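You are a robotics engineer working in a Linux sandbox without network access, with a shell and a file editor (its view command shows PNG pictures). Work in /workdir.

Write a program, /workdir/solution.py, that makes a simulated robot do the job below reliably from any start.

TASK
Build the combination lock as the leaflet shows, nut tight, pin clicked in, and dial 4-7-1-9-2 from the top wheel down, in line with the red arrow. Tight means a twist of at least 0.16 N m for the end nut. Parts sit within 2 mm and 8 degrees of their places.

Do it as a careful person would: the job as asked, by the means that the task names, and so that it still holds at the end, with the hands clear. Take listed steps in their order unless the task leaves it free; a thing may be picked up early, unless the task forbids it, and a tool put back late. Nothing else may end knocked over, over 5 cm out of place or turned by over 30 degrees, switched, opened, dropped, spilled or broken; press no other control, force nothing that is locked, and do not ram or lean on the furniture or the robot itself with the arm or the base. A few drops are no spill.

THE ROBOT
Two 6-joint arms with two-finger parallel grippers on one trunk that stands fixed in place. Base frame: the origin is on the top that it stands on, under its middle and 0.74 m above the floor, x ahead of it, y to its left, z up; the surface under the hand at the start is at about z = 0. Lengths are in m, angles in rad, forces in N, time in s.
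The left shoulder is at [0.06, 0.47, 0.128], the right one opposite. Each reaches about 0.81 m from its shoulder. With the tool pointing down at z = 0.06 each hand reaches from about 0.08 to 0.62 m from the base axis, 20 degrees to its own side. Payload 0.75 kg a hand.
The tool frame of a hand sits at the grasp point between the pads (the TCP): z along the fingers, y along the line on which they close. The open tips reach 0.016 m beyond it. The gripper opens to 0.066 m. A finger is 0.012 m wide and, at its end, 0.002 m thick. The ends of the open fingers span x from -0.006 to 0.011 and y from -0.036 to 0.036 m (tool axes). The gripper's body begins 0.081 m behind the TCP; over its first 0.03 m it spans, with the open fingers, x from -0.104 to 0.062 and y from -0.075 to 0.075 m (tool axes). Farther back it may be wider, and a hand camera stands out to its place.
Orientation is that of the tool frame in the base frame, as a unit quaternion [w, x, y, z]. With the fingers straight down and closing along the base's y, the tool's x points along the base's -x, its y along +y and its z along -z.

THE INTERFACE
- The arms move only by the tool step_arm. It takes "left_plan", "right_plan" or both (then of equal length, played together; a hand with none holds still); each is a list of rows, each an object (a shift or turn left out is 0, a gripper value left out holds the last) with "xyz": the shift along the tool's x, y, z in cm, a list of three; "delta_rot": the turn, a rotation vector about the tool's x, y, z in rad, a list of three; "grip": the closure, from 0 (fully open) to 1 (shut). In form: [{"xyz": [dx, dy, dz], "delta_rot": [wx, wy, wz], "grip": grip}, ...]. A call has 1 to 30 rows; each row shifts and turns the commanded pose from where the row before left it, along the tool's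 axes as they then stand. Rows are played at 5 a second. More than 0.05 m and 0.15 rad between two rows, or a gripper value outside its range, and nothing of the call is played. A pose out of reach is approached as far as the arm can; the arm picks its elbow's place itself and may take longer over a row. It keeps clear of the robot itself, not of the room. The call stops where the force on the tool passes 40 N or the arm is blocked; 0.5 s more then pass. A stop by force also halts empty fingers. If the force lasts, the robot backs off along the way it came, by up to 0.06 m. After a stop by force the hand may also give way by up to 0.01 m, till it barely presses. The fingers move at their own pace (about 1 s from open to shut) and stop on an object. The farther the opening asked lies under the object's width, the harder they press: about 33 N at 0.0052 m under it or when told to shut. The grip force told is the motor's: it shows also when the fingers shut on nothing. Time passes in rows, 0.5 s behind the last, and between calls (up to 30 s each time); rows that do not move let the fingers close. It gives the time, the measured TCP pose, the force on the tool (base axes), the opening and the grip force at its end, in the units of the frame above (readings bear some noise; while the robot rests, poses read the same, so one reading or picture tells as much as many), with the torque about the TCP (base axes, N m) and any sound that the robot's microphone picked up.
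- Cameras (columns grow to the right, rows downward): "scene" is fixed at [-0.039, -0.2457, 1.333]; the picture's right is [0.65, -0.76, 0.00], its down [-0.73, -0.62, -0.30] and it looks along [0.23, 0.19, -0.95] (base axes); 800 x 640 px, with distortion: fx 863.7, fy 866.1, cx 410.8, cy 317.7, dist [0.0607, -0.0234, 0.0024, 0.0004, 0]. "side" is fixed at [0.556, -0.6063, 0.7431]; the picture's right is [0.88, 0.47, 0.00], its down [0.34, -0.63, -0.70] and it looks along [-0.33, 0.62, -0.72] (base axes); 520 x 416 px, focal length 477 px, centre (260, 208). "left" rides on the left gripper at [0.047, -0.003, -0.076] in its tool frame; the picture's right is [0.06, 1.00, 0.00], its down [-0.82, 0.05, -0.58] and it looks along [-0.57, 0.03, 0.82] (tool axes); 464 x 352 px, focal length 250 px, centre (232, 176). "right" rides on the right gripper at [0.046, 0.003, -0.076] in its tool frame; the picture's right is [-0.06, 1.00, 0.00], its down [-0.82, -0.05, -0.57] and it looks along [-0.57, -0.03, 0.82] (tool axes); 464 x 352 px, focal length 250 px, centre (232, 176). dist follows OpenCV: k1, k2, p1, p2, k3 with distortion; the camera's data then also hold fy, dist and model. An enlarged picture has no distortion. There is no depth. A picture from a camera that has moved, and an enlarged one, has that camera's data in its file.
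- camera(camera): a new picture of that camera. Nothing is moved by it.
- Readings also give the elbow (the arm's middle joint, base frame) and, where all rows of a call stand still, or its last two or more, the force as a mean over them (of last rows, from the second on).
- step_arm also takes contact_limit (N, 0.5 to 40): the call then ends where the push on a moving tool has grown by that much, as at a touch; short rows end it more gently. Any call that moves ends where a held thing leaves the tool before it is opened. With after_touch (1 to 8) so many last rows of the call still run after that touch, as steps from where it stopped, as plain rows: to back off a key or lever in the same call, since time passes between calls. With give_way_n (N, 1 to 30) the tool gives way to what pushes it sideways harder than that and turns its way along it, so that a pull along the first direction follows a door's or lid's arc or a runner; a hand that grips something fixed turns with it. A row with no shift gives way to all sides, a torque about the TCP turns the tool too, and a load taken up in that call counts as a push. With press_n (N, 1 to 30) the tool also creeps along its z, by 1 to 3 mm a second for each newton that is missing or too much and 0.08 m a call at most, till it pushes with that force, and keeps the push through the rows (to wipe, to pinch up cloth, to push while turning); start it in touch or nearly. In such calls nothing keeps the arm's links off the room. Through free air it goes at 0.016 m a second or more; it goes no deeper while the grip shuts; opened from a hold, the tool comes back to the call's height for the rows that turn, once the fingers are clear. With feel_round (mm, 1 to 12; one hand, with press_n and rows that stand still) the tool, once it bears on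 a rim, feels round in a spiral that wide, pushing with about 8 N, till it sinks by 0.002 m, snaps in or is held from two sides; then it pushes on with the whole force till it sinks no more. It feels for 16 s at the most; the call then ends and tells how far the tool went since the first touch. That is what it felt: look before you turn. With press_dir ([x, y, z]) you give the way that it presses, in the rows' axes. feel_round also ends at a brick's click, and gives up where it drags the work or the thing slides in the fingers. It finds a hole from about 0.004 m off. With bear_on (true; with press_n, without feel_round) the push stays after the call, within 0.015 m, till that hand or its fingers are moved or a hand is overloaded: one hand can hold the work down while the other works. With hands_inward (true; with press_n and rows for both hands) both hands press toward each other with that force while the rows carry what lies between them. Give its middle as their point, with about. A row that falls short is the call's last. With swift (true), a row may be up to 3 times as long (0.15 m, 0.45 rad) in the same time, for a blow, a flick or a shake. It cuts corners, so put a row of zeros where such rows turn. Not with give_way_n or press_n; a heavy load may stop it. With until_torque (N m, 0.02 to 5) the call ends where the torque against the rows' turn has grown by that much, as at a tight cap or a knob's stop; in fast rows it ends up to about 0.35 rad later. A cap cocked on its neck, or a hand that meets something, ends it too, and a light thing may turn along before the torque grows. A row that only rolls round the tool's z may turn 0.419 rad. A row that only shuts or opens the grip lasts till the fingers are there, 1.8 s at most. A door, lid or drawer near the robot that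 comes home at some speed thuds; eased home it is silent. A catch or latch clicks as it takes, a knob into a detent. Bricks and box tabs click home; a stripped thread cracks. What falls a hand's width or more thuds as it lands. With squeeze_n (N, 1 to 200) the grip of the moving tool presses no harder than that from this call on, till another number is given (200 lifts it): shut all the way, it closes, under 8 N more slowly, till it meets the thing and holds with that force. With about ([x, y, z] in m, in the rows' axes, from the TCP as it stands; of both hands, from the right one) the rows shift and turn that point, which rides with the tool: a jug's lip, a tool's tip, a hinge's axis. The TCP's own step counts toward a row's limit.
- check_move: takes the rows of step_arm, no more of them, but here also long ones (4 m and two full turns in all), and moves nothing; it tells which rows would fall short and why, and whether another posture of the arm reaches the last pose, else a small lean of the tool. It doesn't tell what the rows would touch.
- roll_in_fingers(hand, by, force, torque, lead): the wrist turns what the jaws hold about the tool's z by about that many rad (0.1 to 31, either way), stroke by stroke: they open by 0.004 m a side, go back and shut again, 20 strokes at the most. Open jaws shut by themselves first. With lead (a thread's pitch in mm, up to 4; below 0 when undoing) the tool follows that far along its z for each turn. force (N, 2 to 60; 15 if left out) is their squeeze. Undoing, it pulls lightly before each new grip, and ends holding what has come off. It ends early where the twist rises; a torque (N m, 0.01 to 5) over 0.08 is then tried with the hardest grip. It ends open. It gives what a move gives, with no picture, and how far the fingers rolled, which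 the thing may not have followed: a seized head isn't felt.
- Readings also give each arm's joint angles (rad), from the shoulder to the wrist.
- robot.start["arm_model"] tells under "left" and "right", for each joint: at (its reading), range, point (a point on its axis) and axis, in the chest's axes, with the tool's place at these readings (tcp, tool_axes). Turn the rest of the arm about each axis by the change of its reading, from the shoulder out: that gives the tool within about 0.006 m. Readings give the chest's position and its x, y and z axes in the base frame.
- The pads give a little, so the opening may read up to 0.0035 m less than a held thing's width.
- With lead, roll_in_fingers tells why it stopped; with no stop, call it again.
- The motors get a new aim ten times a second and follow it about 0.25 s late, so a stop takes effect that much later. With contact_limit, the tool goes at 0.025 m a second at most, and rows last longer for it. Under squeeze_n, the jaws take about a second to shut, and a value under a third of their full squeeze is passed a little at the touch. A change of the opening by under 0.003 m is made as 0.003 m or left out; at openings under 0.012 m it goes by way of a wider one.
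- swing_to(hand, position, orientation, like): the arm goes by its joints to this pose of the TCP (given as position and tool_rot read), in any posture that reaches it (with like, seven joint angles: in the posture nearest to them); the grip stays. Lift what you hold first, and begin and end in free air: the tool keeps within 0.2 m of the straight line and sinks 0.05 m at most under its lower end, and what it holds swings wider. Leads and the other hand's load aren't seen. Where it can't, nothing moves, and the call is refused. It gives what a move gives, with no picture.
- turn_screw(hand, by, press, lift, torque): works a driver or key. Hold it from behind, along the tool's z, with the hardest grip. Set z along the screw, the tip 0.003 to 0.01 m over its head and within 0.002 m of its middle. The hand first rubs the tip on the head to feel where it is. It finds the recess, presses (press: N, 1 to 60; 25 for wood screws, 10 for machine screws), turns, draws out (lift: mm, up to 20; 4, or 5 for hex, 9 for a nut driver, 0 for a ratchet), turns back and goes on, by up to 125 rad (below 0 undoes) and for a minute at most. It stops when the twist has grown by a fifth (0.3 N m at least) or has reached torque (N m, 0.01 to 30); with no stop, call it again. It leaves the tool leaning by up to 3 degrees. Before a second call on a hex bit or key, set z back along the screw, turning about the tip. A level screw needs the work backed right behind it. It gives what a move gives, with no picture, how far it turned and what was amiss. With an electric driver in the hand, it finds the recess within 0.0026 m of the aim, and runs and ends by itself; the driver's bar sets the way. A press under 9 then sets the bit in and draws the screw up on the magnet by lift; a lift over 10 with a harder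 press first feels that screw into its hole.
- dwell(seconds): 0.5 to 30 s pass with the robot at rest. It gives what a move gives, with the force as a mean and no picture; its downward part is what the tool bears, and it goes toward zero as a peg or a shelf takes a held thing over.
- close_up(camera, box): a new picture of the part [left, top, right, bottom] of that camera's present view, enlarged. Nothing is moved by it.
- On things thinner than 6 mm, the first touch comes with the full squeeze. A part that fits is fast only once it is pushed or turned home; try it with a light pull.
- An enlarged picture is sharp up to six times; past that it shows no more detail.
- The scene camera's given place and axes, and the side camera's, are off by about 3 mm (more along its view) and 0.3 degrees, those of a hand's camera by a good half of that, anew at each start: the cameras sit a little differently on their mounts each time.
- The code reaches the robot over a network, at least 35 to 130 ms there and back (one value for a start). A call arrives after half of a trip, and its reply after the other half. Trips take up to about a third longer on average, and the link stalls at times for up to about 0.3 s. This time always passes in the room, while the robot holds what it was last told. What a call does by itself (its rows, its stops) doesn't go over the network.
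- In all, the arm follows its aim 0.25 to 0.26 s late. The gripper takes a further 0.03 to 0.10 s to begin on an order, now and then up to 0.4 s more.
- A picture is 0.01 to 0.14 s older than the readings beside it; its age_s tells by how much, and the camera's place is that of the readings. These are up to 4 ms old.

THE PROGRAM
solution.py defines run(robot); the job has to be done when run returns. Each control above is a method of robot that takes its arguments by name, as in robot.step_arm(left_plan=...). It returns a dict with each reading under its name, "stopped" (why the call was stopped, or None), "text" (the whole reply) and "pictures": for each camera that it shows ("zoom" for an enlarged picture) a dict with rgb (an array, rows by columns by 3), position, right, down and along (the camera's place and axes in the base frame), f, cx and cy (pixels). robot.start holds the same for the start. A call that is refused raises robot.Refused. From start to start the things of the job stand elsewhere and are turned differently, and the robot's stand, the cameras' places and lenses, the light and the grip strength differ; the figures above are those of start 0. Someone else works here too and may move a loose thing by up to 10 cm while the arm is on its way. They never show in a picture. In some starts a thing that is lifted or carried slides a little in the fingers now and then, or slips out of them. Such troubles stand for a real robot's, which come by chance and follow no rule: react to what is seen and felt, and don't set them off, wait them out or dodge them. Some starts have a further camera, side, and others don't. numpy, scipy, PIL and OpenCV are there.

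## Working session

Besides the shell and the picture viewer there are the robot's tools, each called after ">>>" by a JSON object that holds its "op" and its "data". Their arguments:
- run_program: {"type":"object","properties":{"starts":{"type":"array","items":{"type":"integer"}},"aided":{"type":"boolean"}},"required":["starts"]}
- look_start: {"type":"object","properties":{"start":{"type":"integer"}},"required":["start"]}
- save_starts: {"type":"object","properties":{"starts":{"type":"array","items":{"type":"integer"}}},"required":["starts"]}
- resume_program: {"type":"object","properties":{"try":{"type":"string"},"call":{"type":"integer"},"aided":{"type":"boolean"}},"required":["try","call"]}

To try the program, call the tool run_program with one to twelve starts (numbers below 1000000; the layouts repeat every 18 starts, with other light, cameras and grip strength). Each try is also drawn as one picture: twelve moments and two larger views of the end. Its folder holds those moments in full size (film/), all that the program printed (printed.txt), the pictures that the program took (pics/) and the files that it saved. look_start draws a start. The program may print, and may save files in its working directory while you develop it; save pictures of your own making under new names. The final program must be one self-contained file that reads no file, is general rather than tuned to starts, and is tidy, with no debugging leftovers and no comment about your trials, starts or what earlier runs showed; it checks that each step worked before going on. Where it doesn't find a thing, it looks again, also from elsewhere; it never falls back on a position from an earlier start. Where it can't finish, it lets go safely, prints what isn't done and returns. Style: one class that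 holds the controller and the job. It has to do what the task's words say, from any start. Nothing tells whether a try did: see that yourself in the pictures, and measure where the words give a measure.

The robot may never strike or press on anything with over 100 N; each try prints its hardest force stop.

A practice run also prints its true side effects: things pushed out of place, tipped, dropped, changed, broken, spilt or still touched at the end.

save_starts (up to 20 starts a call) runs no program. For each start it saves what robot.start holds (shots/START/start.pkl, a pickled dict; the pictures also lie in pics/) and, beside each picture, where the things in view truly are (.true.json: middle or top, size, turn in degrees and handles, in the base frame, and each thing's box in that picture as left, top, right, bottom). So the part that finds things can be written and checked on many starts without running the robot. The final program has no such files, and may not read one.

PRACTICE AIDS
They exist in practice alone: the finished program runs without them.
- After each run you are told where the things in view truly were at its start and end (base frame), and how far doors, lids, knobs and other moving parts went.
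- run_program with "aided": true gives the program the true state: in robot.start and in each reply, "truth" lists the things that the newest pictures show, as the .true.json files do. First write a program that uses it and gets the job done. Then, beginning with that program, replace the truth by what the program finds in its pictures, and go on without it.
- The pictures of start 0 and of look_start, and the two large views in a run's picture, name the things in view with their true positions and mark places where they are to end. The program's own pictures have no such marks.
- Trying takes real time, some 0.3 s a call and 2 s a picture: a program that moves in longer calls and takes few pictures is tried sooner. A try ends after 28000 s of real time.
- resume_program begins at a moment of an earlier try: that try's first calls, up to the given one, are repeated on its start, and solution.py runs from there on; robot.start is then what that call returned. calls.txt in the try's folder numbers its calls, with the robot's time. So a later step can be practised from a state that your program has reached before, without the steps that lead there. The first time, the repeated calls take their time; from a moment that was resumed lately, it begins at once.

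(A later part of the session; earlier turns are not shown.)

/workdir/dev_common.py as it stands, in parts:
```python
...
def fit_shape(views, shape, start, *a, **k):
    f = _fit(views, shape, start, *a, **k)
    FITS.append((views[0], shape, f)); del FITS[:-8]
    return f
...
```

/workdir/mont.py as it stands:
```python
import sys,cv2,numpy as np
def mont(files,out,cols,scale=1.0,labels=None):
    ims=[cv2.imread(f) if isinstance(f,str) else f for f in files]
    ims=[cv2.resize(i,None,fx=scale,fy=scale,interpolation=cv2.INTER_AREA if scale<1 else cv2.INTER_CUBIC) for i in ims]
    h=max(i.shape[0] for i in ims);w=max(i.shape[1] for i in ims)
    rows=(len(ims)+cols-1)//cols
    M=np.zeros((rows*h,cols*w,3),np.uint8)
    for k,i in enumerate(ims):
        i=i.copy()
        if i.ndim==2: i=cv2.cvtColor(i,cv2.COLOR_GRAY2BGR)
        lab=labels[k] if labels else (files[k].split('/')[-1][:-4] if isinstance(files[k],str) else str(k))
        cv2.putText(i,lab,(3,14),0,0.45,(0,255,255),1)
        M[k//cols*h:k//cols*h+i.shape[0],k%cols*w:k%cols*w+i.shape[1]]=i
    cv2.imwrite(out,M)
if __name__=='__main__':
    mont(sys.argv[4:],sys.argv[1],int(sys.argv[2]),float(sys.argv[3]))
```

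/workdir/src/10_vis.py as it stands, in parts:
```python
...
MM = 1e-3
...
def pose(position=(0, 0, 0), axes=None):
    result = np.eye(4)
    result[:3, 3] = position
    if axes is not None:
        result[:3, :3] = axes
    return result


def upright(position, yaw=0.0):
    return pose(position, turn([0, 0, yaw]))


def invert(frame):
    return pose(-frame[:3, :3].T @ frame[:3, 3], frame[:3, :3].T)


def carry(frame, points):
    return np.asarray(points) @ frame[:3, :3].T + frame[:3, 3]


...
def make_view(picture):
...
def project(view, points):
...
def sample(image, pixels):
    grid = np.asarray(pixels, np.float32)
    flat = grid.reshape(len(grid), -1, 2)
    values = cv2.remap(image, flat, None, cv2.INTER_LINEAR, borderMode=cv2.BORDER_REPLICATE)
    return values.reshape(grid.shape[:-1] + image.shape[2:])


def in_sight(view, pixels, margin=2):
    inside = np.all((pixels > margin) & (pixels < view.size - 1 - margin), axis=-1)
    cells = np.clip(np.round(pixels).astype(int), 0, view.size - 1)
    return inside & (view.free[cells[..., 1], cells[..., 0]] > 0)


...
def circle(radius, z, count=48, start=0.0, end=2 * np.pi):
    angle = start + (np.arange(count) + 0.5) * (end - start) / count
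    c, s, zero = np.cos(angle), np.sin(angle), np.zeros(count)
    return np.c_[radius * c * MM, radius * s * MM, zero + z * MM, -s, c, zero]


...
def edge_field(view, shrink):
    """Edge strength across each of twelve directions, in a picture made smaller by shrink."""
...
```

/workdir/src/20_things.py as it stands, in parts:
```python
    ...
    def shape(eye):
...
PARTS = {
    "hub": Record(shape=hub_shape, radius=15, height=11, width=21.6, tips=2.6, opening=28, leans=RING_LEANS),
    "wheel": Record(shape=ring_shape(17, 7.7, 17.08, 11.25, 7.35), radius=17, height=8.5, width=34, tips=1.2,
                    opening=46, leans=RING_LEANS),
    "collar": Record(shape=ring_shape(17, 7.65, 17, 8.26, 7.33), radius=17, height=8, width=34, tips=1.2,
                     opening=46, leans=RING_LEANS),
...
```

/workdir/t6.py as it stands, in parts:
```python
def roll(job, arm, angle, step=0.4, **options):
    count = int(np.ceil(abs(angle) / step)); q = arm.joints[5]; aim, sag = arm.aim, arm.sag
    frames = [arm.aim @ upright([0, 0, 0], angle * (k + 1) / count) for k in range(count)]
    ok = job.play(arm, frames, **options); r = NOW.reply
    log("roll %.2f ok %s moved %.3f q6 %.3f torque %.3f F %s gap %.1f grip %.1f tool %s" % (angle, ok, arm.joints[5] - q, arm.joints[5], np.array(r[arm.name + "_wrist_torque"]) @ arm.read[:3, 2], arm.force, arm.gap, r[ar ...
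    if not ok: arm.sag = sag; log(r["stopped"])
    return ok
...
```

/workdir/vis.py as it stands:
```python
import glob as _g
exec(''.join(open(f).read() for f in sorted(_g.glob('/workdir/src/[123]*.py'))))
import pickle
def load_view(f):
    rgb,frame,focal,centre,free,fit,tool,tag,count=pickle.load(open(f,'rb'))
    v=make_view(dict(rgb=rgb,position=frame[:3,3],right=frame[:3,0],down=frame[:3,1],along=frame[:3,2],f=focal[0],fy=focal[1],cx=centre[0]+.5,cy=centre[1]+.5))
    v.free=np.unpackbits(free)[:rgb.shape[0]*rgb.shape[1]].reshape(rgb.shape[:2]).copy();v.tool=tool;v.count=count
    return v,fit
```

>>> {"op": "run_program", "data": {"starts": [20,22,24,25,26,27,28,29,30,31,33,35], "aided": true}}

```text
start 20: the program ran to its end; ended at 18 s after 37 calls; force stops 0; side effects: none; picture: runs/020_start20/film.png
truly, at the start (base frame, m): wheel hub middle [0.34, 0.255, 0.006], turned 135.0 degrees; number wheel middle [0.076, -0.019, 0.004], turned 88.0 degrees; wheel hub middle [0.217, 0.322, 0.006], turned -115.0 degrees; number wheel middle [0.234, -0.134, 0.004], turned 169.0 degrees; wheel hub middle [0.106, 0.062, 0.006], turned -58.0 degrees; number wheel middle [0.289, -0.313, 0.004], turned 42.0 degrees; wheel hub middle [0.249, 0.164, 0.006], turned 172.0 degrees; number wheel middle [0.147, -0.253, 0.004], turned -117.0 degrees; wheel hub middle [0.335, 0.175, 0.006], turned -23.0 degrees; number wheel middle [0.328, 0.013, 0.004], turned 14.0 degrees; thrust collar middle [-0.02, 0.283, 0.004], turned -121.0 degrees; end nut middle [0.017, 0.145, 0.005], turned -21.0 degrees; locking pin middle [0.229, -0.235, 0.044], turned -96.0 degrees; combination lock leaflet middle [0.488, 0.038, 0.133], turned -89.0 degrees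; combination lock body middle [0.218, 0.02, 0.063], turned -90.0 degrees; pin stand middle [0.229, -0.235, 0.017], turned -96.0 degrees
truly, at the end (base frame, m): wheel hub middle [0.34, 0.255, 0.006], turned 135.0 degrees; number wheel middle [0.076, -0.019, 0.004], turned 88.0 degrees; wheel hub middle [0.217, 0.322, 0.006], turned -115.0 degrees; number wheel middle [0.234, -0.134, 0.004], turned 169.0 degrees; wheel hub middle [0.106, 0.062, 0.006], turned -58.0 degrees; number wheel middle [0.289, -0.313, 0.004], turned 42.0 degrees; wheel hub middle [0.249, 0.164, 0.006], turned 172.0 degrees; number wheel middle [0.147, -0.253, 0.004], turned -117.0 degrees; wheel hub middle [0.335, 0.175, 0.006], turned -23.0 degrees; number wheel middle [0.328, 0.013, 0.004], turned 14.0 degrees; thrust collar middle [-0.02, 0.283, 0.004], turned -121.0 degrees; end nut middle [0.017, 0.145, 0.005], turned -21.0 degrees; locking pin middle [0.229, -0.235, 0.044], turned -96.0 degrees; pin stand middle [0.229, -0.235, 0.017], turned -96.0 degrees

start 22: the program ran to its end; ended at 15 s after 37 calls; force stops 0; side effects: none; picture: runs/020_start22/film.png
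truly, at the start (base frame, m): wheel hub middle [0.403, 0.111, 0.006], turned -137.0 degrees; number wheel middle [0.152, -0.312, 0.004], turned -2.0 degrees; wheel hub middle [0.175, 0.171, 0.006], turned -12.0 degrees; number wheel middle [0.16, -0.076, 0.004], turned -41.0 degrees; wheel hub middle [0.163, -0.01, 0.006], turned 149.0 degrees; number wheel middle [0.311, -0.312, 0.004], turned 5.0 degrees; wheel hub middle [0.232, 0.01, 0.006], turned -111.0 degrees; number wheel middle [0.341, -0.126, 0.004], turned 61.0 degrees; wheel hub middle [0.38, -0.033, 0.006], turned -100.0 degrees; number wheel middle [0.273, -0.447, 0.004], turned -103.0 degrees; thrust collar middle [0.333, 0.021, 0.004], turned -18.0 degrees; end nut middle [0.2, 0.101, 0.005], turned 166.0 degrees; locking pin middle [0.245, -0.182, 0.044], turned -95.0 degrees; combination lock body middle [0.268, -0.08, 0.063], turned -90.0 degrees; pin stand middle [0.245, -0.182, 0.017], turned -95.0 degrees; combination lock leaflet middle [0.553, -0.099, 0.133], turned -90.0 degrees
truly, at the end (base frame, m): wheel hub middle [0.403, 0.111, 0.006], turned -137.0 degrees; number wheel middle [0.152, -0.312, 0.004], turned -2.0 degrees; wheel hub middle [0.175, 0.171, 0.006], turned -12.0 degrees; number wheel middle [0.16, -0.076, 0.004], turned -41.0 degrees; wheel hub middle [0.163, -0.01, 0.006], turned 149.0 degrees; number wheel middle [0.311, -0.312, 0.004], turned 5.0 degrees; wheel hub middle [0.232, 0.01, 0.006], turned -111.0 degrees; number wheel middle [0.341, -0.126, 0.004], turned 61.0 degrees; wheel hub middle [0.38, -0.033, 0.006], turned -100.0 degrees; number wheel middle [0.273, -0.447, 0.004], turned -103.0 degrees; thrust collar middle [0.333, 0.021, 0.004], turned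 -18.0 degrees; end nut middle [0.2, 0.101, 0.005], turned 166.0 degrees; locking pin middle [0.245, -0.182, 0.044], turned -95.0 degrees; pin stand middle [0.245, -0.182, 0.017], turned -95.0 degrees

start 24: the program ran to its end; ended at 16 s after 37 calls; force stops 0; side effects: none; picture: runs/020_start24/film.png
truly, at the start (base frame, m): wheel hub middle [0.342, 0.343, 0.006], turned 60.0 degrees; number wheel middle [0.259, -0.097, 0.004], turned 92.0 degrees; wheel hub middle [0.453, 0.135, 0.006], turned -133.0 degrees; number wheel middle [0.168, -0.268, 0.004], turned 53.0 degrees; wheel hub middle [0.294, 0.221, 0.006], turned 22.0 degrees; number wheel middle [0.44, -0.121, 0.004], turned -126.0 degrees; wheel hub middle [0.383, 0.075, 0.006], turned -44.0 degrees; number wheel middle [0.216, -0.403, 0.004], turned 55.0 degrees; wheel hub middle [0.522, 0.24, 0.006], turned 116.0 degrees; number wheel middle [0.503, -0.163, 0.004], turned -125.0 degrees; thrust collar middle [0.47, -0.028, 0.004], turned -93.0 degrees; end nut middle [0.237, 0.111, 0.005], turned -47.0 degrees; locking pin middle [0.491, -0.257, 0.044], turned -62.0 degrees; combination lock body middle [0.368, -0.03, 0.063], turned -90.0 degrees; pin stand middle [0.491, -0.257, 0.017], turned -62.0 degrees; combination lock leaflet middle [0.646, -0.046, 0.133], turned -90.0 degrees
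truly, at the end (base frame, m): wheel hub middle [0.342, 0.343, 0.006], turned 60.0 degrees; number wheel middle [0.259, -0.097, 0.004], turned 92.0 degrees; wheel hub middle [0.453, 0.135, 0.006], turned -133.0 degrees; number wheel middle [0.168, -0.268, 0.004], turned 53.0 degrees; wheel hub middle [0.294, 0.221, 0.006], turned 22.0 degrees; number wheel middle [0.44, -0.121, 0.004], turned -126.0 degrees; wheel hub middle [0.383, 0.075, 0.006], turned -44.0 degrees; number wheel middle [0.216, -0.403, 0.004], turned 55.0 degrees; wheel hub middle [0.522, 0.24, 0.006], turned 116.0 degrees; number wheel middle [0.503, -0.163, 0.004], turned -125.0 degrees; thrust collar middle [0.47, -0.028, 0.004], turned -93.0 degrees; end nut middle [0.237, 0.111, 0.005], turned -47.0 degrees; locking pin middle [0.491, -0.257, 0.044], turned -62.0 degrees; pin stand middle [0.491, -0.257, 0.017], turned -62.0 degrees

start 25: the program ran to its end; ended at 16 s after 37 calls; force stops 0; side effects: none; picture: runs/020_start25/film.png
truly, at the start (base frame, m): wheel hub middle [0.167, 0.142, 0.006], turned 152.0 degrees; number wheel middle [0.284, -0.118, 0.004], turned 17.0 degrees; wheel hub middle [0.168, 0.262, 0.006], turned -115.0 degrees; number wheel middle [0.162, -0.187, 0.004], turned -85.0 degrees; wheel hub middle [0.162, 0.346, 0.006], turned 120.0 degrees; number wheel middle [0.167, -0.261, 0.004], turned -77.0 degrees; wheel hub middle [0.188, -0.001, 0.006], turned 107.0 degrees; number wheel middle [0.425, -0.196, 0.004], turned -84.0 degrees; wheel hub middle [0.371, 0.029, 0.006], turned -100.0 degrees; number wheel middle [0.26, -0.045, 0.004], turned -24.0 degrees; thrust collar middle [0.336, 0.164, 0.004], turned -123.0 degrees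; end nut middle [0.31, 0.408, 0.005], turned 159.0 degrees; locking pin middle [0.372, -0.052, 0.044], turned -99.0 degrees; combination lock body middle [0.268, 0.07, 0.063], turned -90.0 degrees; combination lock leaflet middle [0.525, 0.085, 0.133], turned -92.0 degrees; pin stand middle [0.372, -0.052, 0.017], turned -99.0 degrees
truly, at the end (base frame, m): wheel hub middle [0.167, 0.142, 0.006], turned 152.0 degrees; number wheel middle [0.284, -0.118, 0.004], turned 17.0 degrees; wheel hub middle [0.168, 0.262, 0.006], turned -115.0 degrees; number wheel middle [0.162, -0.187, 0.004], turned -85.0 degrees; wheel hub middle [0.162, 0.346, 0.006], turned 120.0 degrees; number wheel middle [0.167, -0.261, 0.004], turned -77.0 degrees; wheel hub middle [0.188, -0.001, 0.006], turned 107.0 degrees; number wheel middle [0.425, -0.196, 0.004], turned -84.0 degrees; wheel hub middle [0.371, 0.029, 0.006], turned -100.0 degrees; number wheel middle [0.26, -0.045, 0.004], turned -24.0 degrees; thrust collar middle [0.336, 0.164, 0.004], turned -123.0 degrees; end nut middle [0.31, 0.408, 0.005], turned 159.0 degrees; locking pin middle [0.372, -0.052, 0.044], turned -99.0 degrees

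start 26: the program ran to its end; ended at 11 s after 37 calls; force stops 0; side effects: none; picture: runs/020_start26/film.png
truly, at the start (base frame, m): wheel hub middle [0.012, 0.128, 0.006], turned 13.0 degrees; number wheel middle [0.161, -0.093, 0.004], turned -138.0 degrees; wheel hub middle [0.175, -0.027, 0.006], turned -130.0 degrees; number wheel middle [0.226, -0.449, 0.004], turned -162.0 degrees; wheel hub middle [0.316, -0.017, 0.006], turned -64.0 degrees; number wheel middle [0.347, -0.155, 0.004], turned -145.0 degrees; wheel hub middle [0.097, 0.109, 0.006], turned -120.0 degrees; number wheel middle [0.229, -0.245, 0.004], turned -173.0 degrees; wheel hub middle [0.336, 0.068, 0.006], turned -167.0 degrees; number wheel middle [0.179, -0.177, 0.004], turned 29.0 degrees; thrust collar middle [0.41, -0.172, 0.004], turned -95.0 degrees; end nut middle [0.293, 0.191, 0.005], turned -178.0 degrees; locking pin middle [0.307, -0.299, 0.044], turned -58.0 degrees; pin stand middle [0.307, -0.299, 0.017], turned -58.0 degrees; combination lock body middle [0.268, -0.13, 0.063], turned -90.0 degrees; combination lock leaflet middle [0.547, -0.126, 0.133], turned -90.0 degrees
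truly, at the end (base frame, m): wheel hub middle [0.012, 0.128, 0.006], turned 13.0 degrees; number wheel middle [0.161, -0.093, 0.004], turned -138.0 degrees; wheel hub middle [0.175, -0.027, 0.006], turned -130.0 degrees; number wheel middle [0.226, -0.449, 0.004], turned -162.0 degrees; wheel hub middle [0.316, -0.017, 0.006], turned -64.0 degrees; number wheel middle [0.347, -0.155, 0.004], turned -145.0 degrees; wheel hub middle [0.097, 0.109, 0.006], turned -120.0 degrees; number wheel middle [0.229, -0.245, 0.004], turned -173.0 degrees; wheel hub middle [0.336, 0.068, 0.006], turned -167.0 degrees; number wheel middle [0.179, -0.177, 0.004], turned 29.0 degrees; thrust collar middle [0.41, -0.172, 0.004], turned -95.0 degrees; end nut middle [0.293, 0.191, 0.005], turned -178.0 degrees; locking pin middle [0.307, -0.299, 0.044], turned -58.0 degrees; pin stand middle [0.307, -0.299, 0.017], turned -58.0 degrees

start 27: the program ran to its end; ended at 16 s after 37 calls; force stops 0; side effects: none; picture: runs/020_start27/film.png
truly, at the start (base frame, m): wheel hub middle [0.322, -0.092, 0.006], turned 57.0 degrees; number wheel middle [0.28, 0.146, 0.004], turned 42.0 degrees; wheel hub middle [0.041, 0.203, 0.006], turned -60.0 degrees; number wheel middle [0.299, 0.047, 0.004], turned -63.0 degrees; wheel hub middle [0.174, 0.305, 0.006], turned 108.0 degrees; number wheel middle [0.179, -0.245, 0.004], turned -89.0 degrees; wheel hub middle [0.292, 0.217, 0.006], turned -145.0 degrees; number wheel middle [-0.005, -0.147, 0.004], turned 156.0 degrees; wheel hub middle [0.346, 0.294, 0.006], turned 162.0 degrees; number wheel middle [0.07, -0.078, 0.004], turned -174.0 degrees; thrust collar middle [0.231, -0.115, 0.004], turned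 -46.0 degrees; end nut middle [0.098, 0.068, 0.005], turned 158.0 degrees; locking pin middle [0.285, -0.238, 0.044], turned -125.0 degrees; combination lock leaflet middle [0.487, 0.04, 0.133], turned -94.0 degrees; pin stand middle [0.285, -0.238, 0.017], turned -125.0 degrees; combination lock body middle [0.218, 0.02, 0.063], turned -90.0 degrees
truly, at the end (base frame, m): wheel hub middle [0.322, -0.092, 0.006], turned 57.0 degrees; number wheel middle [0.28, 0.146, 0.004], turned 42.0 degrees; wheel hub middle [0.041, 0.203, 0.006], turned -60.0 degrees; number wheel middle [0.299, 0.047, 0.004], turned -63.0 degrees; wheel hub middle [0.174, 0.305, 0.006], turned 108.0 degrees; number wheel middle [0.179, -0.245, 0.004], turned -89.0 degrees; wheel hub middle [0.292, 0.217, 0.006], turned -145.0 degrees; number wheel middle [-0.005, -0.147, 0.004], turned 156.0 degrees; wheel hub middle [0.346, 0.294, 0.006], turned 162.0 degrees; number wheel middle [0.07, -0.078, 0.004], turned -174.0 degrees; thrust collar middle [0.231, -0.115, 0.004], turned -46.0 degrees; end nut middle [0.098, 0.068, 0.005], turned 158.0 degrees; locking pin middle [0.285, -0.238, 0.044], turned -125.0 degrees; pin stand middle [0.285, -0.238, 0.017], turned -125.0 degrees

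start 28: the program ran to its end; ended at 16 s after 37 calls; force stops 0; side effects: none; picture: runs/020_start28/film.png
truly, at the start (base frame, m): wheel hub middle [0.404, 0.261, 0.006], turned -63.0 degrees; number wheel middle [0.537, -0.288, 0.004], turned 149.0 degrees; wheel hub middle [0.449, 0.349, 0.006], turned -126.0 degrees; number wheel middle [0.412, 0.014, 0.004], turned -14.0 degrees; wheel hub middle [0.168, -0.025, 0.006], turned 25.0 degrees; number wheel middle [0.089, -0.313, 0.004], turned 165.0 degrees; wheel hub middle [0.384, 0.149, 0.006], turned -26.0 degrees; number wheel middle [0.411, -0.31, 0.004], turned -153.0 degrees; wheel hub middle [0.277, 0.347, 0.006], turned 81.0 degrees; number wheel middle [0.232, -0.247, 0.004], turned -9.0 degrees; thrust collar middle [0.315, 0.253, 0.004], turned 176.0 degrees; end nut middle [0.28, -0.076, 0.005], turned -137.0 degrees; locking pin middle [0.366, -0.219, 0.044], turned -78.0 degrees; combination lock body middle [0.318, 0.02, 0.063], turned -90.0 degrees; pin stand middle [0.366, -0.219, 0.017], turned -78.0 degrees; combination lock leaflet middle [0.589, 0.035, 0.133], turned -88.0 degrees
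truly, at the end (base frame, m): wheel hub middle [0.404, 0.261, 0.006], turned -63.0 degrees; number wheel middle [0.537, -0.288, 0.004], turned 149.0 degrees; wheel hub middle [0.449, 0.349, 0.006], turned -126.0 degrees; number wheel middle [0.412, 0.014, 0.004], turned -14.0 degrees; wheel hub middle [0.168, -0.025, 0.006], turned 25.0 degrees; number wheel middle [0.089, -0.313, 0.004], turned 165.0 degrees; wheel hub middle [0.384, 0.149, 0.006], turned -26.0 degrees; number wheel middle [0.411, -0.31, 0.004], turned -153.0 degrees; wheel hub middle [0.277, 0.347, 0.006], turned 81.0 degrees; number wheel middle [0.232, -0.247, 0.004], turned -9.0 degrees; thrust collar middle [0.315, 0.253, 0.004], turned 176.0 degrees; end nut middle [0.28, -0.076, 0.005], turned -137.0 degrees; locking pin middle [0.366, -0.219, 0.044], turned -78.0 degrees; pin stand middle [0.366, -0.219, 0.017], turned -78.0 degrees

start 29: the program ran to its end; ended at 18 s after 37 calls; force stops 0; side effects: none; picture: runs/020_start29/film.png
truly, at the start (base frame, m): wheel hub middle [0.17, 0.042, 0.006], turned -104.0 degrees; number wheel middle [0.259, -0.325, 0.004], turned -48.0 degrees; wheel hub middle [0.229, 0.138, 0.006], turned 98.0 degrees; number wheel middle [0.426, -0.036, 0.004], turned -113.0 degrees; wheel hub middle [0.287, 0.145, 0.006], turned 65.0 degrees; number wheel middle [0.208, -0.114, 0.004], turned 125.0 degrees; wheel hub middle [0.346, 0.131, 0.006], turned 67.0 degrees; number wheel middle [0.147, -0.045, 0.004], turned -117.0 degrees; wheel hub middle [0.424, 0.122, 0.006], turned -108.0 degrees; number wheel middle [0.305, -0.065, 0.004], turned -29.0 degrees; thrust collar middle [0.376, 0.351, 0.004], turned 54.0 degrees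; end nut middle [0.313, 0.215, 0.005], turned 54.0 degrees; locking pin middle [0.317, -0.144, 0.044], turned -60.0 degrees; combination lock body middle [0.318, 0.02, 0.063], turned -90.0 degrees; pin stand middle [0.317, -0.144, 0.017], turned -60.0 degrees; combination lock leaflet middle [0.59, 0.02, 0.133], turned -90.0 degrees
truly, at the end (base frame, m): wheel hub middle [0.17, 0.042, 0.006], turned -104.0 degrees; number wheel middle [0.259, -0.325, 0.004], turned -48.0 degrees; wheel hub middle [0.229, 0.138, 0.006], turned 98.0 degrees; number wheel middle [0.426, -0.036, 0.004], turned -113.0 degrees; wheel hub middle [0.287, 0.145, 0.006], turned 65.0 degrees; number wheel middle [0.208, -0.114, 0.004], turned 125.0 degrees; wheel hub middle [0.346, 0.131, 0.006], turned 67.0 degrees; number wheel middle [0.147, -0.045, 0.004], turned -117.0 degrees; wheel hub middle [0.424, 0.122, 0.006], turned -108.0 degrees; number wheel middle [0.305, -0.065, 0.004], turned -29.0 degrees; thrust collar middle [0.376, 0.351, 0.004], turned 54.0 degrees; end nut middle [0.313, 0.215, 0.005], turned 54.0 degrees; locking pin middle [0.317, -0.144, 0.044], turned -60.0 degrees

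start 30: the program ran to its end; ended at 12 s after 37 calls; force stops 0; side effects: none; picture: runs/020_start30/film.png
truly, at the start (base frame, m): wheel hub middle [0.304, 0.007, 0.006], turned -142.0 degrees; number wheel middle [0.133, 0.034, 0.004], turned 138.0 degrees; wheel hub middle [0.085, -0.078, 0.006], turned 78.0 degrees; number wheel middle [0.291, -0.273, 0.004], turned 95.0 degrees; wheel hub middle [0.352, 0.065, 0.006], turned -123.0 degrees; number wheel middle [0.129, -0.25, 0.004], turned -28.0 degrees; wheel hub middle [0.241, 0.0, 0.006], turned 25.0 degrees; number wheel middle [0.31, -0.475, 0.004], turned 42.0 degrees; wheel hub middle [0.43, 0.144, 0.006], turned -173.0 degrees; number wheel middle [0.105, -0.168, 0.004], turned -95.0 degrees; thrust collar middle [0.167, -0.041, 0.004], turned -62.0 degrees; end nut middle [0.151, 0.131, 0.005], turned 47.0 degrees; locking pin middle [0.309, -0.375, 0.044], turned -88.0 degrees; pin stand middle [0.309, -0.375, 0.017], turned -88.0 degrees; combination lock body middle [0.218, -0.13, 0.063], turned -90.0 degrees; combination lock leaflet middle [0.491, -0.132, 0.133], turned -91.0 degrees
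truly, at the end (base frame, m): wheel hub middle [0.304, 0.007, 0.006], turned -142.0 degrees; number wheel middle [0.133, 0.034, 0.004], turned 138.0 degrees; wheel hub middle [0.085, -0.078, 0.006], turned 78.0 degrees; number wheel middle [0.291, -0.273, 0.004], turned 95.0 degrees; wheel hub middle [0.352, 0.065, 0.006], turned -123.0 degrees; number wheel middle [0.129, -0.25, 0.004], turned -28.0 degrees; wheel hub middle [0.241, 0.0, 0.006], turned 25.0 degrees; number wheel middle [0.31, -0.475, 0.004], turned 42.0 degrees; wheel hub middle [0.43, 0.144, 0.006], turned -173.0 degrees; number wheel middle [0.105, -0.168, 0.004], turned -95.0 degrees; thrust collar middle [0.167, -0.041, 0.004], turned -62.0 degrees; end nut middle [0.151, 0.131, 0.005], turned 47.0 degrees; locking pin middle [0.309, -0.375, 0.044], turned -88.0 degrees; pin stand middle [0.309, -0.375, 0.017], turned -88.0 degrees

start 31: the program ran to its end; ended at 18 s after 37 calls; force stops 0; side effects: none; picture: runs/020_start31/film.png
truly, at the start (base frame, m): wheel hub middle [0.099, 0.204, 0.006], turned -149.0 degrees; number wheel middle [0.206, -0.221, 0.004], turned -56.0 degrees; wheel hub middle [0.352, 0.27, 0.006], turned -65.0 degrees; number wheel middle [0.255, 0.007, 0.004], turned 95.0 degrees; wheel hub middle [0.173, 0.055, 0.006], turned 15.0 degrees; number wheel middle [0.368, -0.351, 0.004], turned 16.0 degrees; wheel hub middle [0.263, -0.062, 0.006], turned 57.0 degrees; number wheel middle [0.197, -0.078, 0.004], turned 26.0 degrees; wheel hub middle [0.115, 0.007, 0.006], turned 49.0 degrees; number wheel middle [0.307, -0.176, 0.004], turned 51.0 degrees; thrust collar middle [0.441, -0.042, 0.004], turned -140.0 degrees; end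 nut middle [0.334, 0.026, 0.005], turned -151.0 degrees; locking pin middle [0.433, -0.148, 0.044], turned -65.0 degrees; combination lock body middle [0.318, -0.08, 0.063], turned -90.0 degrees; pin stand middle [0.433, -0.148, 0.017], turned -65.0 degrees; combination lock leaflet middle [0.593, -0.001, 0.133], turned -90.0 degrees
truly, at the end (base frame, m): wheel hub middle [0.099, 0.204, 0.006], turned -149.0 degrees; number wheel middle [0.206, -0.221, 0.004], turned -56.0 degrees; wheel hub middle [0.352, 0.27, 0.006], turned -65.0 degrees; number wheel middle [0.255, 0.007, 0.004], turned 95.0 degrees; wheel hub middle [0.173, 0.055, 0.006], turned 15.0 degrees; number wheel middle [0.368, -0.351, 0.004], turned 16.0 degrees; wheel hub middle [0.263, -0.062, 0.006], turned 57.0 degrees; number wheel middle [0.197, -0.078, 0.004], turned 26.0 degrees; wheel hub middle [0.115, 0.007, 0.006], turned 49.0 degrees; number wheel middle [0.307, -0.176, 0.004], turned 51.0 degrees; thrust collar middle [0.441, -0.042, 0.004], turned -140.0 degrees; end nut middle [0.334, 0.026, 0.005], turned -151.0 degrees; locking pin middle [0.433, -0.148, 0.044], turned -65.0 degrees

start 33: the program ran to its end; ended at 15 s after 37 calls; force stops 0; side effects: none; picture: runs/020_start33/film.png
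truly, at the start (base frame, m): wheel hub middle [0.313, 0.366, 0.006], turned 79.0 degrees; number wheel middle [0.275, -0.191, 0.004], turned 136.0 degrees; wheel hub middle [0.464, 0.198, 0.006], turned 60.0 degrees; number wheel middle [0.017, -0.232, 0.004], turned -4.0 degrees; wheel hub middle [0.258, 0.183, 0.006], turned 43.0 degrees; number wheel middle [0.217, -0.332, 0.004], turned 125.0 degrees; wheel hub middle [0.184, 0.38, 0.006], turned -112.0 degrees; number wheel middle [0.325, -0.005, 0.004], turned -127.0 degrees; wheel hub middle [0.132, 0.219, 0.006], turned 161.0 degrees; number wheel middle [0.161, -0.11, 0.004], turned -15.0 degrees; thrust collar middle [0.32, 0.105, 0.004], turned 104.0 degrees; end nut middle [0.175, 0.296, 0.005], turned 90.0 degrees; locking pin middle [0.326, -0.096, 0.044], turned -93.0 degrees; combination lock leaflet middle [0.483, -0.057, 0.133], turned -90.0 degrees; pin stand middle [0.326, -0.096, 0.017], turned -93.0 degrees; combination lock body middle [0.218, 0.02, 0.063], turned -90.0 degrees
truly, at the end (base frame, m): wheel hub middle [0.313, 0.366, 0.006], turned 79.0 degrees; number wheel middle [0.275, -0.191, 0.004], turned 136.0 degrees; wheel hub middle [0.464, 0.198, 0.006], turned 60.0 degrees; number wheel middle [0.017, -0.232, 0.004], turned -4.0 degrees; wheel hub middle [0.258, 0.183, 0.006], turned 43.0 degrees; number wheel middle [0.217, -0.332, 0.004], turned 125.0 degrees; wheel hub middle [0.184, 0.38, 0.006], turned -112.0 degrees; number wheel middle [0.325, -0.005, 0.004], turned -127.0 degrees; wheel hub middle [0.132, 0.219, 0.006], turned 161.0 degrees; number wheel middle [0.161, -0.11, 0.004], turned -15.0 degrees; thrust collar middle [0.32, 0.105, 0.004], turned 104.0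 degrees; end nut middle [0.175, 0.296, 0.005], turned 90.0 degrees; locking pin middle [0.326, -0.096, 0.044], turned -93.0 degrees

start 35: the program ran to its end; ended at 17 s after 37 calls; force stops 0; side effects: none; picture: runs/020_start35/film.png
truly, at the start (base frame, m): wheel hub middle [0.147, 0.347, 0.006], turned 48.0 degrees; number wheel middle [0.138, 0.008, 0.004], turned -137.0 degrees; wheel hub middle [0.334, 0.216, 0.006], turned 115.0 degrees; number wheel middle [0.281, -0.251, 0.004], turned 141.0 degrees; wheel hub middle [0.157, 0.214, 0.006], turned -128.0 degrees; number wheel middle [0.412, -0.022, 0.004], turned -42.0 degrees; wheel hub middle [0.212, 0.155, 0.006], turned 8.0 degrees; number wheel middle [0.394, -0.091, 0.004], turned 150.0 degrees; wheel hub middle [0.21, 0.338, 0.006], turned -168.0 degrees; number wheel middle [0.237, 0.091, 0.004], turned 164.0 degrees; thrust collar middle [0.348, 0.35, 0.004], turned -123.0 degrees; end nut middle [0.417, 0.205, 0.005], turned -108.0 degrees; locking pin middle [0.307, -0.077, 0.044], turned -114.0 degrees; pin stand middle [0.307, -0.077, 0.017], turned -114.0 degrees; combination lock body middle [0.318, 0.12, 0.063], turned -90.0 degrees; combination lock leaflet middle [0.572, 0.052, 0.133], turned -91.0 degrees
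truly, at the end (base frame, m): wheel hub middle [0.147, 0.347, 0.006], turned 48.0 degrees; number wheel middle [0.138, 0.008, 0.004], turned -137.0 degrees; wheel hub middle [0.334, 0.216, 0.006], turned 115.0 degrees; number wheel middle [0.281, -0.251, 0.004], turned 141.0 degrees; wheel hub middle [0.157, 0.214, 0.006], turned -128.0 degrees; number wheel middle [0.412, -0.022, 0.004], turned -42.0 degrees; wheel hub middle [0.212, 0.155, 0.006], turned 8.0 degrees; number wheel middle [0.394, -0.091, 0.004], turned 150.0 degrees; wheel hub middle [0.21, 0.338, 0.006], turned -168.0 degrees; number wheel middle [0.237, 0.091, 0.004], turned 164.0 degrees; thrust collar middle [0.348, 0.35, 0.004], turned -123.0 degrees; end nut middle [0.417, 0.205, 0.005], turned -108.0 degrees; locking pin middle [0.307, -0.077, 0.044], turned -114.0 degrees
```

```bash
cd /workdir && cat > src/30_survey.py <<'EOF'


# ---------------------------------------------------------------- finding things on the table

TABLE = np.array([[-0.16, -0.62], [0.64, 0.62]])
FLAT_FIT = np.array([0.01, 0.01, 0.5 * MM, 0.01, 0.01, 0.2])
RINGS = ("hub", "wheel", "collar", "nut")


def spot_on(view, pixels, height):
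    """Where the rays through pixels meet a level plane."""
    rays = np.c_[(np.atleast_2d(pixels) - view.centre) / view.focal, np.ones(len(np.atleast_2d(pixels)))]
    rays = rays @ view.frame[:3, :3].T
    return view.frame[:3, 3] + rays * (height - view.frame[2, 3]) / np.minimum(rays[:, 2:], -0.05)


def round_spots(view):
    """Places on the table where the view shows something round of a ring's size."""
    corners = spot_on(view, view.size * [[0, 0], [1, 0], [0, 1], [1, 1]], 8 * MM)[:, :2]
    low, high = np.maximum(corners.min(0), TABLE[0]), np.minimum(corners.max(0), TABLE[1])
    if np.any(high - low < 0.05):
        return []
    grid = np.stack(np.meshgrid(np.arange(low[0], high[0], MM), np.arange(low[1], high[1], MM), 8 * MM), -1)[:, :, 0]
    pixels = project(view, grid)
    field = edge_field(Record(tone=sample(view.tone, pixels), free=in_sight(view, pixels).astype(np.uint8)), 1)
    score = np.zeros(grid.shape[:2], np.float32)
    for radius in (17, 15, 11):
        shifted = [np.roll(field[k % 12], (-round(radius * np.sin(k * np.pi / 12)), -round(radius * np.cos(k * np.pi / 12))), (0, 1))
                   for k in range(24)]
        score = np.maximum(score, np.mean(shifted, 0))
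    return list(grid[(score > 0.22) & (score == cv2.dilate(score, np.ones((25, 25))))] * [1, 1, 0])


def colour_at(view, frame, curves):
    """The colours at the points of curves, on the scale of view.tone."""
    return sample(view.tone, project(view, carry(frame, curves[:, :3]))[:, None])[:, 0]
EOF
cat > sv.py <<'EOF'
from dbg import *
import time
def load(run,cam='scene'):
    tiles,arms=pickle.load(open(f'{run}/tiles_{cam}.pkl','rb'))
    truth=pickle.load(open(sorted(glob.glob(f'{run}/truth*.pkl'))[0],'rb'))
    return [make_view(t) for t in tiles],arms,truth
RUNS=sorted(glob.glob('runs/020_*'))+['runs/014_start0','runs/015_start1','runs/015_start3','runs/015_start5']
KINDS = {"wheel hub": "hub", "number wheel": "wheel", "thrust collar": "collar", "end nut": "nut"}
EOF
cat > e6.py <<'EOF'
from sv import *
rows={k:[] for k in RINGS}
for run in RUNS:
    views,arms,truth=load(run);t0=time.time()
    spots=[(v,s) for v in views[1:] for s in round_spots(v)]
    miss=[];seen=set()
    for t in truth:
        if t['name'] in KINDS:
            c=np.array(t['centre']);d=[np.linalg.norm(s[:2]-c[:2]) for v,s in spots]
            v=min(views[1:],key=lambda v:np.abs(project(v,c)/v.size-.5).max())
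            k=KINDS[t['name']]
            if k not in seen or k=='nut' or min(d)>.016:
                p=project(v,c);r=0.035/np.linalg.norm(c-v.frame[:3,3])*v.focal[0]
                rows[k].append(cv2.resize(cv2.getRectSubPix(v.rgb[...,::-1].copy(),(int(2*r),int(2*r)),tuple(p.tolist())),(120,120)))
            seen.add(k)
            if min(d)>.016: miss.append((k,c,min(d)))
    print(run,len(spots),'miss',miss,round(time.time()-t0,1))
n=max(len(r) for r in rows.values())
mont(sum([r+[np.zeros((120,120,3),np.uint8)]*(n-len(r)) for r in rows.values()],[]),'v/a.jpg',n,1.0,['']*200)
EOF
python3 e6.py
```

```text
runs/020_start20 54 miss [] 0.8
runs/020_start22 58 miss [] 0.8
runs/020_start24 48 miss [] 0.8
runs/020_start25 39 miss [] 0.4
runs/020_start26 45 miss [] 1.1
runs/020_start27 53 miss [] 0.6
runs/020_start28 38 miss [] 0.8
runs/020_start29 35 miss [] 0.7
runs/020_start30 57 miss [] 0.6
runs/020_start31 43 miss [] 0.6
runs/020_start33 57 miss [] 1.0
runs/020_start35 37 miss [] 0.7
runs/014_start0 51 miss [] 0.9
runs/015_start1 44 miss [] 0.8
runs/015_start3 40 miss [] 0.9
runs/015_start5 52 miss [] 0.7
```

View /workdir/v/a.jpg

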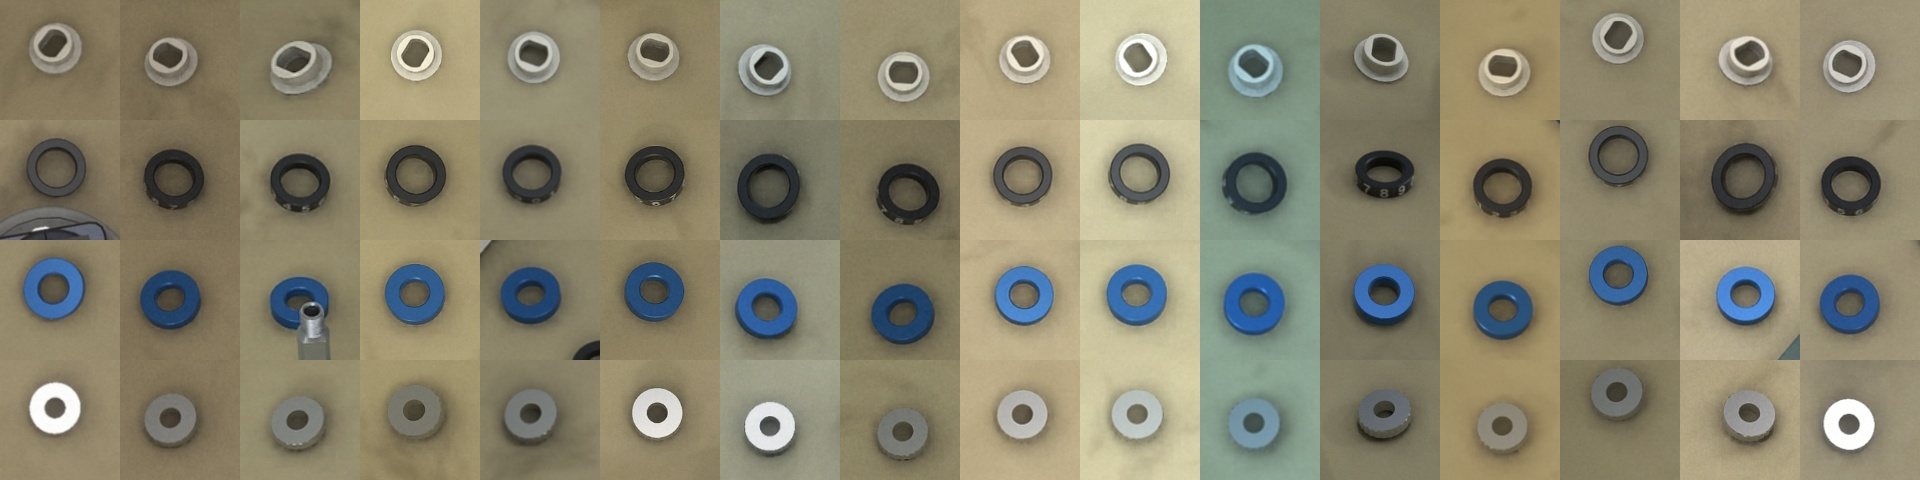

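```bash
cd /workdir && cat > e6.py <<'EOF'
from sv import *
import multiprocessing as mp
def job(run):
    views,arms,truth=load(run);out=[]
    spots=[(np.abs(project(v,s)/v.size-.5).max(),v,s) for v in views[1:] for s in round_spots(v)]
    kept=[]
    for _,v,s in sorted(spots,key=lambda x:x[0]):
        if any(np.linalg.norm(s-o)<0.012 for o in kept): continue
        kept.append(s)
        tk='-'
        for t in truth:
            if t['name'] in KINDS and np.linalg.norm(np.array(t['centre'][:2])-s[:2])<.018: tk=KINDS[t['name']]
        res={}
        for k in RINGS:
            shape=PARTS[k].shape
            yaws=np.arange(8)*np.pi/8 if k=='hub' else [0]
            fits=[fit_shape([v],shape,upright(s,y),FLAT_FIT,widths=(5,3,2,2)) for y in yaws[::2] ]
            f=max(fits,key=lambda f:f.support)
            r={'hub':12.8,'wheel':14,'collar':12.5,'nut':10}[k];z=1.5 if k=='hub' else PARTS[k].height
            table=np.median(colour_at(v,f.frame,circle(27,0)),0)
            col=(np.median(colour_at(v,f.frame,circle(r,z)),0)/table)**2
            res[k]=(f.support,col,table**2)
        out.append((run[-7:],tk,s,res))
    return out
with mp.Pool(2) as p: R=sum(p.map(job,RUNS),[])
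pickle.dump(R,open('R.pkl','wb'))
for k in RINGS:
    T=[r for r in R if r[1]==k]
    print(k,len(T),'support own',np.percentile([r[3][k][0] for r in T],[0,5,50]),'colour',np.percentile([r[3][k][1] for r in T],[0,50,100],axis=0).round(2).tolist())
    for o in RINGS+('-',):
        if o!=k: print('    as seen on',o,np.percentile([r[3][k][0] for r in R if r[1]==o],[50,95,100]))
    print('   margin',np.sort([r[3][k][0]-max(r[3][o][0] for o in RINGS if o!=k) for r in T])[:4])
EOF
time python3 e6.py
```

```text
hub 80 support own [0.301 0.422 0.929] colour [[0.83, 0.84, 0.87], [1.1, 1.15, 1.36], [1.18, 1.25, 1.49]]
    as seen on wheel [0.478 0.567 0.597]
    as seen on collar [0.388 0.48  0.552]
    as seen on nut [0.313 0.391 0.394]
    as seen on - [0.39  0.592 0.706]
   margin [-0.123 -0.121 -0.105 -0.073]
wheel 80 support own [0.747 0.783 0.907] colour [[0.25, 0.28, 0.36], [0.35, 0.38, 0.5], [0.59, 0.64, 0.8]]
    as seen on hub [0.395 0.513 0.541]
    as seen on collar [0.625 0.659 0.675]
    as seen on nut [0.227 0.303 0.315]
    as seen on - [0.351 0.467 0.576]
   margin [0.025 0.082 0.085 0.106]
collar 16 support own [0.642 0.664 0.953] colour [[0.26, 0.55, 1.1], [0.3, 0.61, 1.22], [0.53, 0.98, 1.93]]
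    as seen on hub [0.369 0.484 0.508]
    as seen on wheel [0.687 0.761 0.81 ]
    as seen on nut [0.292 0.364 0.381]
    as seen on - [0.312 0.488 0.604]
   margin [0.111 0.114 0.218 0.245]
nut 16 support own [0.763 0.765 0.811] colour [[0.79, 0.85, 1.03], [0.91, 0.97, 1.2], [1.68, 1.83, 2.3]]
    as seen on hub [0.546 0.631 0.696]
    as seen on wheel [0.418 0.516 0.558]
    as seen on collar [0.295 0.436 0.507]
    as seen on - [0.334 0.472 0.626]
   margin [0.393 0.406 0.421 0.427]
real	0m15.848s
user	0m26.961s
sys	0m2.287s
```

```bash
cd /workdir && cat > e7.py <<'EOF'
from sv import *
ims=[]
for run in RUNS:
    views,arms,truth=load(run);v=views[0]
    T={t['name']:t for t in truth}
    grid=np.stack(np.meshgrid(np.arange(0.05,.4,.01),np.arange(-.35,.35,.01),0),-1)[:,:,0]
    table=np.median(sample(v.tone,project(v,grid)).reshape(-1,3),0)
    c=T['combination lock body']['centre'];lock=upright([c[0]+.0017,c[1],0])
    t=T['combination lock leaflet'];leaf=upright([*t['centre'][:2],0],np.radians(t['yaw']+90))@pose([-.0965,0,0])
    col=lambda F,p:(np.median(colour_at(v,F,np.array(p)*MM),0)/table)**2
    pin=upright([*T['locking pin']['centre'][:2],0])
    print(run[-7:],(table**2).round(),'plate',col(lock,[(x,y,10) for x in (-20,20) for y in (-38,38)]).round(2))
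    r=(v.tone/table)**2
    red=(r[...,0]>2.0*r[...,1]);green=(r[...,1]>1.3*r[...,0])&(r[...,2]<1.45*r[...,1])
    im=np.clip(r*140,0,255).astype(np.uint8)[...,::-1].copy();im[red]=(0,0,255);im[green]=(0,255,0)
    n,lab,st,cen=cv2.connectedComponentsWithStats(red.astype(np.uint8))
    for k in np.argsort(-st[1:,4])[:3]+1:
        # intersect with leaflet plane
        o=carry(invert(leaf),v.frame[:3,3]);d=carry(invert(leaf),spot_on(v,cen[k],0)[0])-o;nrm=np.array([265,0,-193.]);s=-(o@nrm)/(d@nrm)
        print('    red',st[k,4],((o+s*d)*1e3).round(),np.median(r[lab==k],0).round(2))
    ims.append(cv2.resize(im,(500,400),interpolation=cv2.INTER_AREA))
mont(ims,'v/a.jpg',4)
EOF
time python3 e7.py
```

```text
start20 [148. 136. 105.] plate [0.5  0.66 0.81]
    red 179 [  34. -135.   47.] [0.79 0.3  0.35]
    red 123 [-100. -322. -137.] [0.94 0.33 0.33]
    red 17 [51.  1. 70.] [0.69 0.32 0.37]
start22 [152. 137. 106.] plate [0.46 0.62 0.75]
    red 189 [  30. -131.   42.] [0.75 0.28 0.33]
    red 121 [-116. -108. -160.] [0.96 0.34 0.34]
    red 18 [48.  4. 65.] [0.68 0.31 0.37]
start24 [146. 138. 109.] plate [0.41 0.59 0.71]
    red 94 [  30. -136.   41.] [0.79 0.31 0.36]
    red 73 [   1. -238.    2.] [0.88 0.32 0.33]
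    red 14 [ -90.   11. -124.] [0.7  0.3  0.33]
start25 [181. 168. 128.] plate [0.52 0.69 0.83]
    red 334 [  29. -134.   40.] [0.8  0.31 0.36]
    red 195 [ -17. -149.  -23.] [0.99 0.35 0.35]
    red 47 [47.  2. 64.] [0.75 0.33 0.38]
start26 [166. 158. 128.] plate [0.45 0.62 0.74]
    red 112 [  32. -136.   44.] [0.78 0.3  0.35]
    red 90 [ -73. -262. -100.] [0.92 0.33 0.33]
    red 9 [-124.  -84. -170.] [0.65 0.26 0.29]
start27 [154. 142. 108.] plate [0.47 0.65 0.78]
    red 360 [  31. -133.   43.] [0.9  0.35 0.4 ]
    red 259 [ -33. -328.  -45.] [1.   0.32 0.32]
    red 51 [48.  2. 65.] [0.82 0.36 0.41]
start28 [149. 149. 128.] plate [0.56 0.73 0.86]
    red 138 [  27. -143.   38.] [0.79 0.31 0.37]
    red 101 [-201. -288. -276.] [0.84 0.37 0.38]
    red 10 [41. -6. 56.] [0.68 0.31 0.35]
start29 [148. 139. 109.] plate [0.47 0.63 0.76]
    red 185 [  24. -139.   32.] [0.78 0.3  0.35]
    red 121 [-103. -205. -141.] [0.94 0.34 0.32]
    red 18 [41. -2. 56.] [0.69 0.31 0.36]
start30 [185. 170. 134.] plate [0.49 0.66 0.78]
    red 195 [  31. -141.   42.] [0.78 0.3  0.35]
    red 142 [ -33. -288.  -45.] [0.88 0.31 0.31]
    red 21 [47. -5. 65.] [0.69 0.31 0.35]
start31 [205. 198. 162.] plate [0.5  0.67 0.78]
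    red 187 [  32. -135.   44.] [0.74 0.29 0.33]
    red 120 [ -17. -160.  -24.] [0.89 0.32 0.3 ]
    red 17 [48.  1. 66.] [0.69 0.32 0.36]
start33 [134. 156. 140.] plate [0.51 0.69 0.82]
    red 120 [  28. -138.   38.] [0.75 0.29 0.35]
    red 73 [-26. -48. -35.] [0.95 0.36 0.38]
    red 3 [43. -1. 60.] [0.64 0.32 0.39]
start35 [138. 132. 107.] plate [0.48 0.67 0.79]
    red 252 [-392. -907. -539.] [0.91 0.3  0.3 ]
    red 97 [  21. -162.   29.] [0.87 0.36 0.43]
    red 8 [-379. -432. -521.] [0.72 0.34 0.39]
_start0 [165. 148. 109.] plate [0.47 0.62 0.75]
    red 203 [  26. -139.   36.] [0.8  0.31 0.36]
    red 131 [ -91. -271. -125.] [0.94 0.34 0.34]
    red 16 [43. -2. 59.] [0.69 0.31 0.36]
_start1 [137. 129. 102.] plate [0.49 0.61 0.68]
    red 208 [  37. -129.   50.] [0.81 0.3  0.35]
    red 124 [ -58. -164.  -80.] [0.97 0.35 0.34]
    red 21 [53.  7. 73.] [0.72 0.32 0.37]
_start3 [173. 161. 130.] plate [0.53 0.68 0.82]
    red 143 [  26. -131.   36.] [0.75 0.28 0.34]
    red 36 [-126. -167. -173.] [0.65 0.29 0.28]
    red 7 [42.  8. 58.] [0.66 0.3  0.35]
_start5 [161. 152. 125.] plate [0.51 0.69 0.82]
    red 216 [  30. -132.   41.] [0.76 0.29 0.34]
    red 169 [-110. -394. -150.] [0.89 0.3  0.3 ]
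    red 24 [46.  3. 63.] [0.67 0.29 0.36]
real	0m1.981s
user	0m1.916s
sys	0m0.287s
```

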